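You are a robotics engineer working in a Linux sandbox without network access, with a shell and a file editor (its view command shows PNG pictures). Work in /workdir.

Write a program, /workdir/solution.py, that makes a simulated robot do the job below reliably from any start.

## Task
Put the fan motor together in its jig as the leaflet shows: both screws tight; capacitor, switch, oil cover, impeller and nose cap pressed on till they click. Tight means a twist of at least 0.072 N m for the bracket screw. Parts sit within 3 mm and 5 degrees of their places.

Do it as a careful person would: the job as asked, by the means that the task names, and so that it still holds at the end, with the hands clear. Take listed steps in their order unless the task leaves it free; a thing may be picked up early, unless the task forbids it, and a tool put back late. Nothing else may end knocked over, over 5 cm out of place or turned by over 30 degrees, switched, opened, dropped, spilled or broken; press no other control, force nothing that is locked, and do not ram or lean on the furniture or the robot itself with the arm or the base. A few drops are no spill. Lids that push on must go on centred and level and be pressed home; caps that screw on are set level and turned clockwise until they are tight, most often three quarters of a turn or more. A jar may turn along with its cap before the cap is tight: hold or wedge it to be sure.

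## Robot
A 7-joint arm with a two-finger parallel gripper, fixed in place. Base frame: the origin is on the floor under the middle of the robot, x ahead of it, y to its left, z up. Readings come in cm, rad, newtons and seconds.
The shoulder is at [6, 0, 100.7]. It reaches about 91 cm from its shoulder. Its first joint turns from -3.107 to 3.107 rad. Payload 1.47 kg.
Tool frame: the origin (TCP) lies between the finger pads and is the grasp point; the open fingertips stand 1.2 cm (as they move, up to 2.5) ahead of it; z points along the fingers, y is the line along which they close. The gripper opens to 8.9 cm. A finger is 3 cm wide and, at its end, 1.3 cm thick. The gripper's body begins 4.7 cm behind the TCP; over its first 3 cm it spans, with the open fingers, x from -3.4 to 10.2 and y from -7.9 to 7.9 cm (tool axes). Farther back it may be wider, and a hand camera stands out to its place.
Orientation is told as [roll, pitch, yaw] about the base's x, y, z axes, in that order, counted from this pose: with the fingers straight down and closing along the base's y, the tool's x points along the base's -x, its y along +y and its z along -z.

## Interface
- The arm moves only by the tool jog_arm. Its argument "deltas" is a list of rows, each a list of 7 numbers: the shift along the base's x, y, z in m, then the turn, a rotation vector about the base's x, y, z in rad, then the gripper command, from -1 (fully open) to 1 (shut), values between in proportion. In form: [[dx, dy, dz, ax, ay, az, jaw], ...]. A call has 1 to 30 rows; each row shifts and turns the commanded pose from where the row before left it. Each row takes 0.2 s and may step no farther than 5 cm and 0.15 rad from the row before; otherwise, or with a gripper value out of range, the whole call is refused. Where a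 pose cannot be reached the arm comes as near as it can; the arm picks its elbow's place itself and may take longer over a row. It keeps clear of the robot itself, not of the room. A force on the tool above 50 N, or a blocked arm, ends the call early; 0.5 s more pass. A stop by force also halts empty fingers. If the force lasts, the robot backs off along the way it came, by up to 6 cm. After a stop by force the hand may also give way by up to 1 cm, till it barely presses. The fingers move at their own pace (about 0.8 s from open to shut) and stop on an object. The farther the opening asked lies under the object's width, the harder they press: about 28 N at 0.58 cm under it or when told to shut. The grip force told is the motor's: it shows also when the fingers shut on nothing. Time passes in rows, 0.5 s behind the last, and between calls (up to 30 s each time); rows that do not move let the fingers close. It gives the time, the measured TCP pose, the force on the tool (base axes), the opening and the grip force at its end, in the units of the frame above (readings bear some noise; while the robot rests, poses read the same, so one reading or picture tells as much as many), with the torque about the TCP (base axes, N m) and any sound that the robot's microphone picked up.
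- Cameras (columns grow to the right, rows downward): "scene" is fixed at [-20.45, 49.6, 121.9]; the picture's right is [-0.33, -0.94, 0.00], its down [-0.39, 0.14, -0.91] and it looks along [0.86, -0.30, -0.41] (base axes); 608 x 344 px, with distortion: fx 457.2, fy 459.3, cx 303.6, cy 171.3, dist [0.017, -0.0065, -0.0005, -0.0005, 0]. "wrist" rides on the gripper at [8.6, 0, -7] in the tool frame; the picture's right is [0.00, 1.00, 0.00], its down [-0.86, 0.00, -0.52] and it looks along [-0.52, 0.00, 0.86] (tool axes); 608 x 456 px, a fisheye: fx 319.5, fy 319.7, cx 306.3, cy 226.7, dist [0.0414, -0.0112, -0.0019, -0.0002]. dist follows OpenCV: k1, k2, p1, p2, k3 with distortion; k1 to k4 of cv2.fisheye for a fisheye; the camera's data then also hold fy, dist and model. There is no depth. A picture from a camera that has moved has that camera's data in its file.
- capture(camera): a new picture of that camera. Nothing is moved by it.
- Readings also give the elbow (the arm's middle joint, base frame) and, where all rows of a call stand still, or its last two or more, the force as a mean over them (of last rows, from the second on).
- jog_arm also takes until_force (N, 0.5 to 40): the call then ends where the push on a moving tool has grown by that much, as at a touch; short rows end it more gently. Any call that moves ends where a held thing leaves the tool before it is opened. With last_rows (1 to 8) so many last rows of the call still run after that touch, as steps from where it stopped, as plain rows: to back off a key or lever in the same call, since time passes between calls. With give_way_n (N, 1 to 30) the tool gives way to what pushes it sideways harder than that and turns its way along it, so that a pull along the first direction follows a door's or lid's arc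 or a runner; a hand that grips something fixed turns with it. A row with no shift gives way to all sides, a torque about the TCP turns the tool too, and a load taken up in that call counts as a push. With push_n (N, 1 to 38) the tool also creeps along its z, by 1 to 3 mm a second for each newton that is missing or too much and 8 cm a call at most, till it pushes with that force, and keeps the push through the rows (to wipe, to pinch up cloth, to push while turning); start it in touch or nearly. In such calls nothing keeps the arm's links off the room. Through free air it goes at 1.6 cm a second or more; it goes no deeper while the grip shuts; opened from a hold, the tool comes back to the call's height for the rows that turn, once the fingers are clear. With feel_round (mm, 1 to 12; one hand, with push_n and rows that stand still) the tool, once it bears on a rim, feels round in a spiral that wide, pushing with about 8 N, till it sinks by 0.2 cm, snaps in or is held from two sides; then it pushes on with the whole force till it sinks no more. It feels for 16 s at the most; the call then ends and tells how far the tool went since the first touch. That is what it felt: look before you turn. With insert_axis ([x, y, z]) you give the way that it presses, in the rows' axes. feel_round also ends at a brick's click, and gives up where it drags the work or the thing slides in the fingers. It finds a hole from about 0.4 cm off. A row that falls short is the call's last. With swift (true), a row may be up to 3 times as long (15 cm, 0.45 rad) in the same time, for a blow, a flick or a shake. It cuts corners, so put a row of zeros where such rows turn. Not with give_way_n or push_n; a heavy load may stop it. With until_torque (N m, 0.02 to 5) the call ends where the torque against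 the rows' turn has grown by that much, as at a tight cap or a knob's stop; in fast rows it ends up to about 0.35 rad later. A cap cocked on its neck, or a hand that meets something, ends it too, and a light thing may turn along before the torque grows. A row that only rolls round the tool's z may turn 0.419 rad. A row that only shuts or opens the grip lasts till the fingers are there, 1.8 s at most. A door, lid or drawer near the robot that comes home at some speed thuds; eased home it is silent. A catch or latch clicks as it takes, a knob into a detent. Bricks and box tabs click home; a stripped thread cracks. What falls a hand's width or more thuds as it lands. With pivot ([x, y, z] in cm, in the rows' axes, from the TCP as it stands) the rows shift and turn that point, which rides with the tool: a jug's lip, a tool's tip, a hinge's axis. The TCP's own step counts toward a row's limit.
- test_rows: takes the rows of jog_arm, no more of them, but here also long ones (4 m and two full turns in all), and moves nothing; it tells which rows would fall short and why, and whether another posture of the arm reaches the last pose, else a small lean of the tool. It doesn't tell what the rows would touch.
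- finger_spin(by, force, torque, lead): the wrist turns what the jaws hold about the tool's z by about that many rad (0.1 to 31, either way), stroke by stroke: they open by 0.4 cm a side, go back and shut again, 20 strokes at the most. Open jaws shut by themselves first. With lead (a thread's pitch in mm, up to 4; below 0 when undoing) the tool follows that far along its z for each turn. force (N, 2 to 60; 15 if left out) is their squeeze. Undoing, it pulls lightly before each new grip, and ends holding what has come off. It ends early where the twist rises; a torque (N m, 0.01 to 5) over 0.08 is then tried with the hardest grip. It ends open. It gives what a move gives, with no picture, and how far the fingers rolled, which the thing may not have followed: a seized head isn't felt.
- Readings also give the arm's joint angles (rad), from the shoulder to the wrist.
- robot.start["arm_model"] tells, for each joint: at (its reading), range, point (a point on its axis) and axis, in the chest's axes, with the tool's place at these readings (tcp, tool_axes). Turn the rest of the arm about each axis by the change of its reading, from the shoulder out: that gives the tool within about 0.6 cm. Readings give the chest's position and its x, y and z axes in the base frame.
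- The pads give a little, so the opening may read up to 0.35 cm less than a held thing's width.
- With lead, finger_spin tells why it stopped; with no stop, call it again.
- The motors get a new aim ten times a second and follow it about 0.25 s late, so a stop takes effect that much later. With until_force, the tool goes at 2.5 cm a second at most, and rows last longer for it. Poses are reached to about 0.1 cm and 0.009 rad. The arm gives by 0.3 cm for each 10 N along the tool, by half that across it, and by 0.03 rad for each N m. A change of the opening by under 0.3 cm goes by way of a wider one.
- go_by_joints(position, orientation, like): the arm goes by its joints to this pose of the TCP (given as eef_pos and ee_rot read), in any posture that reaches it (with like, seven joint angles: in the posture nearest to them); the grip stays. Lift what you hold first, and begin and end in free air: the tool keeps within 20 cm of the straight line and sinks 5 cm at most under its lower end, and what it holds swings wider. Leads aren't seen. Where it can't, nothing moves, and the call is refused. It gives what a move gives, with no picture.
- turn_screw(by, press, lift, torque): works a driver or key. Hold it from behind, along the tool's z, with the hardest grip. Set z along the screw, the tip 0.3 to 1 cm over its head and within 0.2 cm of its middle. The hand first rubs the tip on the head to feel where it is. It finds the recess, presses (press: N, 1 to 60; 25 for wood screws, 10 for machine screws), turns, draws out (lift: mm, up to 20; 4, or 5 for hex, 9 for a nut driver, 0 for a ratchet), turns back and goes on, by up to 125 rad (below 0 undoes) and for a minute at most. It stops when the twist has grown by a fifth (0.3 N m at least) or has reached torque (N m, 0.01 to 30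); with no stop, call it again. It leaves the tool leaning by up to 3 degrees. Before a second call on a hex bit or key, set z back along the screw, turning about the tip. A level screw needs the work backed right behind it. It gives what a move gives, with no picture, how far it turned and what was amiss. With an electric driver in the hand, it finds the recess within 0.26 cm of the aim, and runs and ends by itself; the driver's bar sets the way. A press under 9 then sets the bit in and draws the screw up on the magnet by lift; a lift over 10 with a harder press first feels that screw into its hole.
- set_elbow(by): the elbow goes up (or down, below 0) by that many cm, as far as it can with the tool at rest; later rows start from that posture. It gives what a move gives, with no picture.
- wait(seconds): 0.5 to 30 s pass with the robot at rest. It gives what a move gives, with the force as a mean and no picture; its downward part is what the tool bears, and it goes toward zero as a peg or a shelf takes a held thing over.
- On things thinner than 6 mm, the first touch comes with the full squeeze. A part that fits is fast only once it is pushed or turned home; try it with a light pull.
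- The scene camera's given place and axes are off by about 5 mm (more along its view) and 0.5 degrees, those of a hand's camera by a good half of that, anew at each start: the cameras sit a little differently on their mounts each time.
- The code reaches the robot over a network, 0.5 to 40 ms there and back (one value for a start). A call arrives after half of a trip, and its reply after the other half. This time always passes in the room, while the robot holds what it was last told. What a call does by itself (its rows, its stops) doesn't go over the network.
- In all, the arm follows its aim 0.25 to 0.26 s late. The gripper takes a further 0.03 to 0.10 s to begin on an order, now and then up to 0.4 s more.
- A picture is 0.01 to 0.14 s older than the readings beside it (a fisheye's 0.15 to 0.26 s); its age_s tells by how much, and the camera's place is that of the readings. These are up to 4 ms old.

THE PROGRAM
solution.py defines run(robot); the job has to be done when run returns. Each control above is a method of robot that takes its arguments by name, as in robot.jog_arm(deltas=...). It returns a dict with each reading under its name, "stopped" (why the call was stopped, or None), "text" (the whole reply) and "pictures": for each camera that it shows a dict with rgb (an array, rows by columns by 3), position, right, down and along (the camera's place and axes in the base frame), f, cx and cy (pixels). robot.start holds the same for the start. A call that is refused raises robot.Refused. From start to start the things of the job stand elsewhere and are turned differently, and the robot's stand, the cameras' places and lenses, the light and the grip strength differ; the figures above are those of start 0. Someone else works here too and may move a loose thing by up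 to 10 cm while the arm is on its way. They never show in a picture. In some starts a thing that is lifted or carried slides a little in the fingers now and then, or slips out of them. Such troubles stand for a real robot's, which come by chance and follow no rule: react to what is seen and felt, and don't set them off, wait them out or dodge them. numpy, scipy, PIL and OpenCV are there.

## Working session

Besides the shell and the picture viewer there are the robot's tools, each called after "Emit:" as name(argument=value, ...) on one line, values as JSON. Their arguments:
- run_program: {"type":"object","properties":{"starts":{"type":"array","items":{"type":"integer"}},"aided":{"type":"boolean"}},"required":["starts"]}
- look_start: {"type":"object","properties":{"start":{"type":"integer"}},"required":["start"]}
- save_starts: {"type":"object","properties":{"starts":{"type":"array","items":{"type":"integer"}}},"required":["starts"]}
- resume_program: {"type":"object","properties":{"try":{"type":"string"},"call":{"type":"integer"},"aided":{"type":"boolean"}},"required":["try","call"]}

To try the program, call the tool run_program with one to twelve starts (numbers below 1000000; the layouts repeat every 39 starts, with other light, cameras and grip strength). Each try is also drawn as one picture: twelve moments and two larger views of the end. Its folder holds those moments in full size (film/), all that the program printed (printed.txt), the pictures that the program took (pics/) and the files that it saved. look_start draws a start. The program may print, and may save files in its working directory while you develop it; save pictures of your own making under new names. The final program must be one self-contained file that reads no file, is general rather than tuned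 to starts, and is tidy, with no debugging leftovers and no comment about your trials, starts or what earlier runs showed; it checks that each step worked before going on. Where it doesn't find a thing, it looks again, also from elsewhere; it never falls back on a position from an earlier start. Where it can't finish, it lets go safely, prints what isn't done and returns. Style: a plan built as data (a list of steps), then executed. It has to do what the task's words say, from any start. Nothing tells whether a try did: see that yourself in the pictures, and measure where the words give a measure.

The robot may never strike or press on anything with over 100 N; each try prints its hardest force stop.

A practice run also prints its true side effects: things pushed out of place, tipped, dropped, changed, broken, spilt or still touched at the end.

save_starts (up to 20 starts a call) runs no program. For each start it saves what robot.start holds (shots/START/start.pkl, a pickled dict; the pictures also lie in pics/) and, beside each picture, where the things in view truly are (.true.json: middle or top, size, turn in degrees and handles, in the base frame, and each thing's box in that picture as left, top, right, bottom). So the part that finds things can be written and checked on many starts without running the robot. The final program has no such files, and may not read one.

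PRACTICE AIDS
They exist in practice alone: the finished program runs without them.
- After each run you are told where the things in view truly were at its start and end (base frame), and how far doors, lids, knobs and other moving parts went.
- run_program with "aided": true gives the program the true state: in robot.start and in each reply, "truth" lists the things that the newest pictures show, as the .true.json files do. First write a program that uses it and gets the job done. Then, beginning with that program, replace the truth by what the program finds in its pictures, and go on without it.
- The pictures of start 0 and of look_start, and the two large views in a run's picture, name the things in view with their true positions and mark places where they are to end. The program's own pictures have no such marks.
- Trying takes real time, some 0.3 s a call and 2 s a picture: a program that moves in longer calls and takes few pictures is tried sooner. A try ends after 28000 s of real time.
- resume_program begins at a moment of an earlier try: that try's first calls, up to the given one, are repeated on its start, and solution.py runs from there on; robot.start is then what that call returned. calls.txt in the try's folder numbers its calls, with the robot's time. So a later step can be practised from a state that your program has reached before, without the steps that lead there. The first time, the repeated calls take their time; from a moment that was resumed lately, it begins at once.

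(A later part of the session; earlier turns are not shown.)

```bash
        """Presses a part from above till it clicks. Tells whether it did."""
        arm, clicks, opening = self.arm, self.arm.clicks, step.straddle
        skin = thing.kind.shape.skin(0.1)
        top = apply(seat, EZ * skin[np.abs(skin[:, 1]) >= opening / 2, 2].max())
        bearings = heading(self.cell.things["foot bracket"].pose) + np.arange(4) * 90 * DEG
        goal = self.upright_pose(top, opening, [thing, self.cell.things["rotor"]][:1 + (not opening)], bearings)
        arm.grip(opening)
        self.cell.travel(shifted(goal, (thing.pose[2, 3] - seat[2, 3] + 1.5) * EZ))
        arm.jog(shifted(goal, -0.5 * EZ), 0.08, until_force=3)
        for force in (15, 25, 35):
            if arm.clicks == clicks:
                arm.jog(shifted(arm.aim, -1.5 * EZ), 0.08, until_force=force)
                arm.jog(shifted(arm.tool, 0.3 * EZ))
        arm.jog(shifted(arm.aim, 2 * EZ))
        return arm.clicks > clicks

    def tighten(self, screw):
        """Turns a screw with the fingertips, stroke by stroke, till it resists. Tells whether it did."""
        cell, arm, opening = self.cell, self.arm, 1.6
        bracket = cell.things["top bracket"]
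        top = apply(bracket.pose, 1.33 * EZ)[2]
        head = apply(screw.pose, 1.8 * EZ)
        middle = self.upright_pose(np.r_[head[:2], top], opening, [screw], heading(bracket.pose) + np.array([0, np.pi]))
        back, forth = (middle @ pose(yaw=angle * DEG) for angle in (-45, 45))
        arm.grip(opening + 0.6)
        cell.travel(shifted(middle, 2 * EZ))
        arm.trim(shifted(middle, 2 * EZ))
        if not arm.jog(shifted(middle, -0.4 * EZ), 0.07, until_force=3) or arm.tool[2, 3] > middle[2, 3] + 0.3:
            raise Trouble(f"the fingers do not come down beside the {screw.name}")
        lift = (arm.tool[2, 3] + 0.05 - middle[2, 3]) * EZ
        back, forth, resisted = shifted(back, lift), shifted(forth, lift), 0
        for _ in range(48):
            arm.jog(back)
            arm.trim(back, 0.05, 2)
            arm.grip(0)
            if not 0.45 < arm.opening < 1.1:
                raise Trouble(f"the fingers lost the {screw.name}")
            if resisted < 2:
                resisted = (resisted + 1) * arm.jog(forth, until_torque=0.078)
            else:
                resisted += 1 + arm.jog(forth, twist_step=0.07, until_torque=0.14) * 0
            arm.grip(opening)
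            if resisted > 3:
                break
        arm.jog(shifted(arm.aim, 3 * EZ), 0.5)
        return resisted > 3


# ---------------------------------------------------------------- the assembly

class Assembly:
    """Carries out steps, each till it is seen to be done."""

    def __init__(self, robot):
        self.cell = Cell(robot)
        self.arm, self.hands, self.shunned = self.cell.arm, Hands(self.cell), {}

    def seat(self, step):
        things = self.cell.things
        yaw = heading(things["jig" if step.on == "jig" else "foot bracket"].pose)
        return pose((*things[step.on].pose[:2, 3], PLATE), yaw=yaw) @ pose(step.place)

    def path(self, step, axes):
        """A part's poses on its way down to where it is let go."""
        seat, heights = self.seat(step), [step.depth + 0.35, step.drop]
        if step.shaft is not None:
            heights[1:1] = [h for h in (step.shaft, step.shaft - 0.4) if h > step.drop]
        path = []
        for height in heights:
            place = seat[:3, 3] + height * EZ
            if step.shaft is not None and height >= step.shaft:
                foot, axis = self.cell.things["rotor"].pose[:3, [3, 2]].T
                place = foot + axis * (place[2] - foot[2]) / axis[2]
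            path.append(pose(place, axes))
        return path

    def plan(self, thing, step, without=()):
        """The next transfer for a part, as if some things were not there, and whether it ends on the motor."""
        start = self.hands.site(thing.kind, thing.pose, [thing, *without], FITS + DRAWING_FITS)
        seat = self.hands.site(thing.kind, shifted(self.seat(step), step.drop * EZ), [thing, *without])
        return plan_transfer(thing.kind, start, seat, self.shunned.get(thing.name, ()))

    def plan_removal(self, thing, avoided):
        """A transfer that takes a thing to a free stretch of the bench, away from some points."""
        start = self.hands.site(thing.kind, thing.pose, [thing], FITS + DRAWING_FITS)
        for sites in spare_sites(thing.kind, self.cell.relief(), self.arm.chain, avoided):
            best = Transfer()
            for site in sorted(sites, key=lambda site: abs(site.poses[0, 2, 2] - start.poses[0, 2, 2]))[:12]:
                found = best_transfer(thing.kind, start, site, best.cost - 0.3, self.shunned.get(thing.name, ()))
                best = found if found.grips else best
            if best.grips:
                return best
        return Transfer()

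    def obstacle(self, thing, step, cost):
        """A loose thing whose removal makes a part's transfer possible or much easier, or None."""
        cell, spots = self.cell, np.array([thing.middle, self.seat(step)[:3, 3]])
        near = [(norm((other.middle - spots)[:, :2]).min() - 0.5 * other.kind.size, other) for other in cell.loose
                if other is not thing and other.kind in FACES]
        near = [other for gap, other in sorted(near, key=lambda entry: entry[0]) if gap < 12]
        if not near or self.plan(thing, step, near)[0].cost > min(cost - 1.5, 99):
            return None
        movable = []
        for other in near[:5]:
            if self.plan_removal(other, spots).grips:
                movable.append(other)
                if self.plan(thing, step, [other])[0].cost < min(cost - 1.5, 99):
                    return other
        return movable[0] if movable and cost == np.inf else None

    def carry_aside(self, thing, transfer):
        self.take(thing, transfer)
        self.hands.set_down(transfer.poses[1], transfer.fits[1].opening(transfer.grips.width))

    def take(self, thing, transfer):
        try:
            self.hands.pick(thing, transfer)
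        except Trouble:
            self.shunned.setdefault(thing.name, []).append(transfer.grip)
            raise

    def fetch(self, step):
        """Makes the next move that brings a part nearer to its place. Tells whether it was put there."""
        cell = self.cell
        thing = cell.locate(step.part)
        for other in [other for other in cell.loose if other is not thing and cell.gone(other, cell.seen)]:
            cell.locate(other.name)
        seat = self.seat(step)
        shadow = Relief(cell.bench, cell.room.leaflet).adding([Thing(thing.name, thing.kind, seat)])
        obstacle = next((other for other in cell.loose if other is not thing and shadow.headroom(
            shifted(other.pose, EZ * (TABLE + 0.5 - other.middle[2])), other.kind.shape.skin(0.3) * 0.999, 0.4) < -other.kind.size - 0.1), None)
        transfer, direct = (Transfer(), False) if obstacle else self.plan(thing, step)
        if not obstacle and transfer.cost > 4.5:
            obstacle = self.obstacle(thing, step, transfer.cost)
        if obstacle:
            avoided = np.array([thing.middle, seat[:3, 3]])
            thing = cell.locate(obstacle.name)
            transfer, direct = self.plan_removal(thing, avoided), False
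        if not transfer.grips:
            raise Trouble(f"there is no way to take the {thing.name}")
        if not direct:
            self.carry_aside(thing, transfer)
            return False
        self.take(thing, transfer)
        self.put_on(thing, step, transfer)
        return True

    def put_on(self, thing, step, transfer):
        """Brings the held part down on its place and lets it go."""
        cell, arm, hands = self.cell, self.arm, self.hands
        path = self.path(step, transfer.poses[1][:3, :3])
        cell.travel(shifted(path[0], 1.2 * EZ) @ inverse(cell.hold))
        hands.check_hold()
        clicks = arm.clicks
        hands.lower(path, step)
        if step.finish == "click" and arm.clicks == clicks:
            arm.jog(shifted(arm.aim, -0.9 * EZ), 0.06, until_force=14)
        self.clicked = arm.clicks > clicks
        hands.let_go(transfer.fits[1].opening(transfer.grips.width))

    def inspect(self, step):
        """Looks at the motor from two sides. Returns how far above its place the step's part sits, or None."""
        cell, thing = self.cell, self.cell.things[step.part]
        seat, earlier = self.seat(step), [t for t in cell.fitted if t is not thing]
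        views = cell.look_round(apply(seat, thing.kind.middle), 19, without=[thing, *earlier])
        if earlier:
            foot, before = earlier[0], earlier[0].pose
            fit([foot], views, cell.others(), (0.15, 0.15, 0, 0, 0, 0.03))
            for part in earlier[1:]:
                part.pose = foot.pose @ inverse(before) @ part.pose
                if part.kind is ROTOR:
                    fit([part], views, cell.others(), (0.03, 0.03, 0, 0.05, 0.05, 0), (6, 4, 3, 2, 1.5, 1), about=part.pose[:3, 3])
                else:
                    fit([part], views, cell.others(), (0.05, 0.05, 0, 0, 0, 0.01), (2, 1.5, 1))
        seat, trials = self.seat(step), []
        spin = heading(thing.pose) if not thing.kind.folds else heading(seat) + np.round(
            (heading(thing.pose) - heading(seat)) * thing.kind.folds / (2 * np.pi)) * 2 * np.pi / thing.kind.folds
        for height in np.arange(-SCREW_TRAVEL * (step.finish == "tighten"), step.depth + 0.3, 0.5):
            trial = Thing(thing.name, thing.kind, pose(seat[:3, 3] + height * EZ, yaw=spin))
            share = fit([trial], views, cell.others(thing), (0.15, 0.15, 0.3, 0.05, 0.05, 0.05), (5, 4, 3, 2, 1.5, 1))
            trials.append((share * colour_match(trial, views, cell.others(thing)), trial))
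        score, trial = max(trials, key=lambda entry: entry[0])
        cell.seen = views
        if score < 0.12:
            return None
        thing.pose = trial.pose
        off = inverse(seat) @ thing.pose
        askew = norm(off[:2, 3]) > 0.3 or off[2, 2] < np.cos(8 * DEG)
        return max(off[2, 3], 0.5) if askew else off[2, 3]

    def finish(self, step):
        """Checks a part that has been let go on the motor and makes it fast. Tells whether it is done."""
        cell, thing = self.cell, self.cell.things[step.part]
        height = self.inspect(step)
        if height is None or height > 0.35:
            return False
        if thing not in cell.fitted:
            cell.fitted.append(thing)
        if step.finish == "click" and not self.clicked:
            self.clicked = self.hands.press(thing, step, self.seat(step))
            return self.clicked and self.finish(step)
        if step.finish == "tighten":
            return self.hands.tighten(thing) and (self.inspect(step) or 0) < 0.2 - SCREW_TRAVEL
        return True

    def recover(self):
        """Frees the hand after trouble."""
        cell, arm = self.cell, self.arm
        if cell.held and arm.opening < 0.12:
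            cell.held.pose, cell.held = shifted(arm.tool @ cell.hold, 0 * EZ), None
        if cell.held:
            self.hands.set_aside()
        else:
            arm.grip(arm.opening + 0.8)
            arm.jog(arm.aim @ pose(-2 * EZ), 0.5)

    def carry_out(self, step):
        cell, troubles = self.cell, 0
        for _ in range(14):
            try:
                thing = cell.things.get(step.part)
                if (thing in cell.fitted or self.fetch(step)) and self.finish(step):
                    return
            except Trouble as trouble:
                troubles += 1
                print(f"{step.part}: {trouble}")
                if troubles > 6:
                    raise
                self.recover()
        raise Trouble(f"the {step.part} will not stay in its place")
EOF
cat > src/90_plan.py <<'EOF'


# ---------------------------------------------------------------- the plan

PLAN = [
    Step("foot bracket", "jig", (0, 0, 0), 0.6),
    Step("switch", "foot bracket", (0, 4.6, 0.6), 0.7, finish="click", straddle=0.9),
    Step("capacitor", "foot bracket", (0, -4.5, 0.6), 0.7, finish="click"),
    Step("plain bush", "foot bracket", (0, 0, 0.4), 0.8),
    Step("stator", "foot bracket", (0, 0, 1.35), 3.8),
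    Step("rotor", "plain bush", (0, 0, 0.45), 4.4),
    Step("spacer", "rotor", (0, 0, 4.3), 6.8, drop=0.7, shaft=2.2),
    Step("top bracket", "foot bracket", (0, 0, 5.1), 6.0, shaft=4.6),
    Step("first screw", "top bracket", (-4, 0, 5.3), 1.15, finish="tighten"),
    Step("second screw", "top bracket", (4, 0, 5.3), 1.15, finish="tighten"),
    Step("flanged bush", "top bracket", (0, 0, 5.55), 5.5, shaft=1.6),
    Step("oil cover", "rotor", (0, 0, 6.45), 4.6, shaft=0, finish="click", straddle=1.4),
    Step("impeller", "rotor", (0, 0, 7.8), 3.3, shaft=0, finish="click", straddle=1.0),
    Step("nose cap", "rotor", (0, 0, 10.0), 1.1, shaft=0, finish="click"),
]


def run(robot):
    assembly, left = Assembly(robot), list(PLAN)
    try:
        assembly.cell.take_stock(assembly.cell.learn_bench())
        while left:
            assembly.carry_out(left[0])
            print(f"{left.pop(0).part}: done")
    except Trouble as trouble:
        print(f"Stopped: {trouble}. Not done: {', '.join(step.part for step in left)}.")
EOF
python - <<'EOF'
p='/workdir/src/60_grips.py'; s=open(p).read()
s=s.replace("def spare_sites(kind, relief, chain, count=3):","def spare_sites(kind, relief, chain, avoided=(), count=3):")
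s=s.replace("    for _ in range(count):\n        spot, sites","    merit -= sum(0.5 * (14 - norm((spots - point)[:, :2])).clip(0) for point in avoided)\n    for _ in range(count):\n        spot, sites")
open(p,'w').write(s)
EOF
cat > dev/tail.py <<'EOF'


# ======== dev logging (not part of the final program)
import pickle as _pk, time as _tm, traceback as _tb, os as _os
np.set_printoptions(suppress=True,precision=2,linewidth=200)
_TN={'foot bracket':'motor foot bracket','stator':'wound stator','spacer':'shaft spacer','top bracket':'motor top bracket','first screw':'bracket screw','second screw':'bracket screw','impeller':'fan impeller','capacitor':'run capacitor','switch':'speed switch','screwdriver':'green cross screwdriver'}
_G={'n':0,'calls':0,'truth':[],'cell':None,'t0':_tm.time()}
def _L(*a): print('  [%d]'%_G['calls'],*a,flush=True)
def _wrapm(cls,name,after=None,before=None):
    f=getattr(cls,name)
    def g(self,*a,**k):
        if before: before(self,*a,**k)
        r=f(self,*a,**k)
        if after: after(self,r,*a,**k)
        return r
    setattr(cls,name,g)
def _loc(p): return apply(inverse(_G['cell'].bench),p).round(2)
def _err(th,P=None):
    P=th.pose if P is None else P; sk=th.kind.shape.skin(.1); c=apply(P,(sk.min(0)+sk.max(0))/2); T=[t for t in _G['truth'] if t['name']==_TN.get(th.name,th.name)]
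    own='tilt %.1f'%(np.arccos(P[2,2].clip(-1,1))/DEG)
    if not T: return own
    t=min(T,key=lambda t:norm(t['centre']-c)); return own+' truth-est %s tilt %s'%((np.array(t['centre'])-c).round(2),t['tilt'])
class _Rb:
    def __init__(s,r): s.r=r; s.start=r.start; s.Refused=r.Refused
    def __getattr__(s,n):
        def f(**k):
            _G['calls']+=1; x=getattr(s.r,n)(**k)
            if n=='capture': _G['truth']=x.get('truth',[])
            else:
                h=[l for l in x['text'].splitlines() if l.startswith('heard')]
                if h: _L(h)
                if x['stopped'] and 'asked' not in x['stopped']: _L('STOP',n,x['stopped'])
            return x
        return f
def _snap(tag):
    c=_G['cell']; _pk.dump(dict(mount=c.mount,green=c.green,bench=c.bench,leaflet=c.room.leaflet,things={n:t.pose for n,t in c.things.items()},fitted=[t.name for t in c.fitted],calls=_G['calls'],start={k:v for k,v in _G['start'].items() if k!='pictures'}),open(f'state_{tag}.pkl','wb'))
_pic=Arm.picture
def _picture(self,camera='wrist'):
    p=_pic(self,camera); _G['n']+=1; c=_G['cell']
    ok,buf=cv2.imencode('.png',p['rgb'])
    _pk.dump(dict(picture={**p,'rgb':buf},tool=self.tool,opening=self.opening,truth=_G['truth'],calls=_G['calls'],things={n:t.pose for n,t in c.things.items()},held=c.held and c.held.name,hold=c.hold,fitted=[t.name for t in c.fitted]),open('v%03d.pkl'%_G['n'],'wb')); return p
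Arm.picture=_picture
_wrapm(Cell,'__init__',lambda s,r,*a: _G.update(cell=s))
_wrapm(Cell,'take_stock',lambda s,r,*a:(_L('stock',[n for n in LOOSE if n not in s.things],np.round(s.room.leaflet,2),'%.0fs'%(_tm.time()-_G['t0'])),_snap('stock')))
_settle=settle
def settle(*a,**k):
    r=_settle(*a,**k); _G['best']=max(_G.get('best',0),r); return r
_wrapm(Cell,'examine',lambda s,r,t:_L('examine',t.name,'v%d'%_G['n'],r,'%.2f'%_G['best'],_loc(s.things.get(t.name,t).middle),_err(s.things.get(t.name,t))),lambda s,t:_G.update(best=0))
_wrapm(Cell,'gone',lambda s,r,t,v: r and _L('GONE',t.name,'v%d'%_G['n']))
def _tl(T): return round(float(np.copysign(np.arccos(-T[2,2].clip(-1,1)),T[2,0])/DEG))
_wrapm(Hands,'pick',None,lambda s,t,tr:_L('pick',t.name,'cost %.1f w %.2f'%(tr.cost,tr.grips.width),'tilts',[_tl(p@tr.grip) for p in tr.poses],'gaps',tr.fits[0].gap,tr.fits[0].aside,tr.fits[1].gap,'to',_loc(tr.poses[1][:3,3])))
_fit=fit
def fit(*a,**k):
    r=_fit(*a,**k); _G.setdefault('shares',[]).append(r); return r
def _hold(s,r):
    c=s.cell; d=c.hold@inverse(_G['hold']); T=s.arm.tool; m=c.held.kind.middle
    _L('hold v%d w %.2f'%(_G['n'],s.arm.opening),'steady %.2f free %.2f'%(_G['shares'][0],max(_G['shares'][1:])),'moved',(apply(c.hold,m)-apply(_G['hold'],m)).round(2),(turn_between(np.eye(4),d)/DEG).round(1),_err(c.held,T@c.hold))
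_wrapm(Hands,'check_hold',_hold,lambda s:_G.update(hold=s.cell.hold,shares=[]))
_jog=Arm.jog
def _jog2(s,goal,*a,**k):
    r=_jog(s,goal,*a,**k)
    if 'end' in _G and k.get('until_force') and r:
        P=s.tool@s.cell_.hold if s.cell_.held else s.tool; _G['touch'].append('%s F%s'%(((P[:3,3]-_G['end'][:3,3])).round(2),np.round(s.reply['wrist_force']).astype(int)))
    if k.get('until_torque'): _G.setdefault('tq',[]).append('%s%d'%('*' if r else '',s.reply['wrist_force'][2]))
    return r
Arm.jog=_jog2
_lower=Hands.lower
def _lower2(s,path,step):
    _G.update(end=path[-1],touch=[]); s.arm.cell_=s.cell
    try: r=_lower(s,path,step); return r
    finally: t=_G['touch']; _G.pop('end'); _L('lower',len(t),'touches',' | '.join(t if len(t)<7 else t[:3]+t[-3:]),'-> %.2f'%s.height_over(path[-1]))
Hands.lower=_lower2
_wrapm(Hands,'tighten',lambda s,r,t:_L('tighten',r,len(_G['tq']),' '.join(_G.pop('tq')[-12:])))
_wrapm(Hands,'press',lambda s,r,*a:_L('press',r))
_cm=colour_match
def colour_match(*a):
    r=_cm(*a); _G.setdefault('cm',[]).append(r*_G.get('shares',[0])[-1]); return r
_wrapm(Assembly,'inspect',lambda s,r,st:_L('inspect v%d'%_G['n'],st.part,r if r is None else round(r,2),'score %.2f'%max(_G['cm']),(inverse(s.seat(st))@s.cell.things[st.part].pose)[:3,3].round(2),_err(s.cell.things[st.part]),'foot',_loc(s.cell.things['foot bracket'].pose[:3,3])[:2]),lambda s,st:_G.update(cm=[]))
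_wrapm(Assembly,'carry_out',lambda s,r,st:(_snap(st.part.replace(' ','_')),_L('%.0fs'%(_tm.time()-_G['t0']))))
_run=run
def run(robot):
    _G['start']=robot.start
    cfg=eval(open('/workdir/tmp/resume.txt').read()) if _os.path.exists('/workdir/tmp/resume.txt') else None
    if cfg and robot.start['time']>1:
        S=_pk.load(open(cfg,'rb')); robot.start.update({k:S['start'][k] for k in ('arm_model',)}); _G['calls']=S['calls']
        def learn(c):
            c.mount,c.green=S['mount'],S['green']; c.room=Relief.of_room(S['bench'],c.arm.chain.shoulder,S['leaflet']); K={**LOOSE,**{n:k for n,(k,_) in FIXTURES.items()}}
            c.things={n:Thing(n,K[n],p) for n,p in S['things'].items()}; c.fitted=[c.things[n] for n in S['fitted']]; c.arm.grip(c.arm.opening)
        Cell.learn_bench=learn; Cell.take_stock=lambda c,v:None; PLAN[:]=[s for s in PLAN if s.part not in S['fitted']]
    try: _run(_Rb(robot))
    except Exception: _tb.print_exc(limit=-6,file=__import__('sys').stdout)
EOF
cat > dev/build.sh <<'EOF'
#!/bin/bash
cd /workdir; if [ "$1" = final ]; then cat src/*.py > solution.py; else cat src/*.py dev/tail.py > solution.py; fi; python -c "import solution" && wc -l solution.py
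EOF
chmod +x dev/build.sh; dev/build.sh
```

```text
1970 solution.py
```

Emit:
run_program(starts=[18], aided=true)

```text
start 18: the program ran to its end; ended at 309 s after 218 calls; force stops 0; side effects: fan switch is still touched; picture: runs/031_start18/film.png
truly, at the start (base frame, cm): motor foot bracket middle [29.8, 40.5, 76.8], turned -119.0 degrees; plain bush middle [52.4, 14.1, 74.8], turned -53.0 degrees; wound stator middle [44.3, 51.0, 75.8], turned 159.0 degrees; rotor middle [62.5, 12.7, 79.3], turned 164.0 degrees; shaft spacer middle [52.7, 23.5, 74.5], turned -167.0 degrees; motor top bracket middle [35.5, 56.5, 74.6], turned -133.0 degrees; flanged bush middle [49.4, 18.5, 74.8], turned 32.0 degrees; run capacitor middle [56.3, 18.2, 74.7], turned -21.0 degrees; bracket screw middle [45.0, 38.2, 76.2], turned 4.0 degrees; speed switch middle [45.2, 20.7, 75.6], turned -58.0 degrees; oil cover middle [69.2, 16.1, 74.6], turned -5.0 degrees; fan impeller middle [55.7, 44.0, 75.1], turned -45.0 degrees; nose cap middle [58.3, 8.8, 75.0], turned -78.0 degrees; green cross screwdriver middle [70.0, 30.9, 75.5], turned -53.0 degrees; leaflet middle [69.9, 55.8, 87.3], turned -45.0 degrees; protection card middle [29.2, 62.7, 76.3], turned -45.0 degrees
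truly, at the end (base frame, cm): motor foot bracket middle [45.3, 31.2, 78.0], turned -45.0 degrees; plain bush middle [52.4, 14.1, 74.8], turned -53.0 degrees; wound stator middle [44.3, 51.0, 75.8], turned 159.0 degrees; rotor middle [62.5, 12.7, 79.3], turned 164.0 degrees; shaft spacer middle [52.7, 23.5, 74.5], turned -167.0 degrees; motor top bracket middle [35.5, 56.5, 74.6], turned -133.0 degrees; flanged bush middle [49.4, 18.5, 74.8], turned 32.0 degrees; run capacitor middle [56.3, 18.2, 74.7], turned -21.0 degrees; bracket screw middle [45.0, 38.2, 76.2], turned 4.0 degrees; speed switch middle [48.4, 34.4, 78.2], turned -45.0 degrees; oil cover middle [69.2, 16.1, 74.6], turned -5.0 degrees; fan impeller middle [55.7, 44.0, 75.1], turned -45.0 degrees; nose cap middle [58.3, 8.8, 75.0], turned -78.0 degrees; green cross screwdriver middle [70.0, 30.9, 75.5], turned -53.0 degrees; leaflet middle [69.9, 55.8, 87.3], turned -45.0 degrees; protection card middle [29.2, 62.7, 76.3], turned -45.0 degrees
  [45] examine second screw v15 True 0.45 [27.93 11.02  1.27] tilt 0.0 truth-est [0.02 0.   0.  ] tilt 0
  [45] stock [] [25.5  0.   0. ] 142s
  [51] examine foot bracket v17 True 0.53 [-17.66  -4.25   1.02] tilt 0.0 truth-est [ 0.07 -0.12  0.  ] tilt 0
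  [51] pick foot bracket cost 0.8 w 1.18 tilts [0, 0] gaps 0.6 0.0 0.6 to [0.  0.  1.2]
  [63] hold v19 w 1.19 steady 0.58 free 0.58 moved [-0.    0.02 -0.01] [ 0. -0. -0.] tilt 0.1 truth-est [ 0.09 -0.04 -0.05] tilt 0
  [68] hold v20 w 1.19 steady 0.63 free 0.63 moved [ 0.07 -0.05  0.  ] [ 0. -0. -0.] tilt 0.1 truth-est [ 0.03  0.07 -0.05] tilt 0
  [74] lower 1 touches [ 0.01 -0.06  0.01] F[0 0 1] -> 0.01
  [83] inspect v22 foot bracket 0.03 score 0.49 [ 0.07 -0.04  0.03] tilt 0.1 truth-est [ 0.05  0.03 -0.03] tilt 0 foot [ 0.07 -0.04]
  [83] 194s
foot bracket: done
  [89] examine switch v24 True 0.36 [ 7.37 -7.4   1.75] tilt 11.9 truth-est [ 0.01  0.02 -0.02] tilt 11
  [89] pick switch cost 0.6 w 2.00 tilts [-5, 8] gaps 0.6 0.0 0.6 to [0.08 4.56 1.8 ]
  [100] hold v26 w 2.00 steady 0.47 free 0.57 moved [-0.14 -0.01  0.1 ] [ 0.4 -2.1 -0.5] tilt 14.1 truth-est [0.12 0.05 0.02] tilt 11
  [105] hold v27 w 2.00 steady 0.52 free 0.67 moved [-0.06 -0.04  0.15] [0.1 3.2 0.2] tilt 3.2 truth-est [0.09 0.12 0.19] tilt 3
  [218] lower 28 touches [0.01 0.03 0.34] F[0 0 0] | [ 0.1  -0.1   0.31] F[0 0 0] | [ 0.03 -0.01  0.28] F[-1  0  0] | [0.04 0.29 0.37] F[0 0 0] | [-0.15 -0.17  0.29] F[0 1 0] | [0.27 0.1  0.36] F[-1  1  0] -> 0.56
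switch: the switch does not go in
Stopped: there is no place to put the switch down. Not done: switch, capacitor, plain bush, stator, rotor, spacer, top bracket, first screw, second screw, flanged bush, oil cover, impeller, nose cap.
```

```bash
cd /workdir && wc -l src/*.py dev/*.py && ls
```

```text
   235 src/10_geometry.py
   119 src/20_kit.py
   174 src/30_arm.py
    58 src/35_relief.py
   133 src/40_view.py
   135 src/50_fit.py
   161 src/55_find.py
   229 src/60_grips.py
   232 src/70_cell.py
   372 src/80_work.py
    31 src/90_plan.py
    86 dev/base.py
    14 dev/cal.py
    37 dev/camlib.py
    47 dev/col.py
    30 dev/det.py
    40 dev/exp.py
    28 dev/fit1.py
    56 dev/fit2.py
    11 dev/fit3.py
    21 dev/fit4.py
    98 dev/fitlib.py
    23 dev/lib.py
    16 dev/plan.py
    22 dev/show.py
    28 dev/survey.py
    91 dev/tail.py
  2527 total
dev
pics
runs
shots
solution.py
src
start0
tmp
tools_caps.py
tools_sheet.py
```

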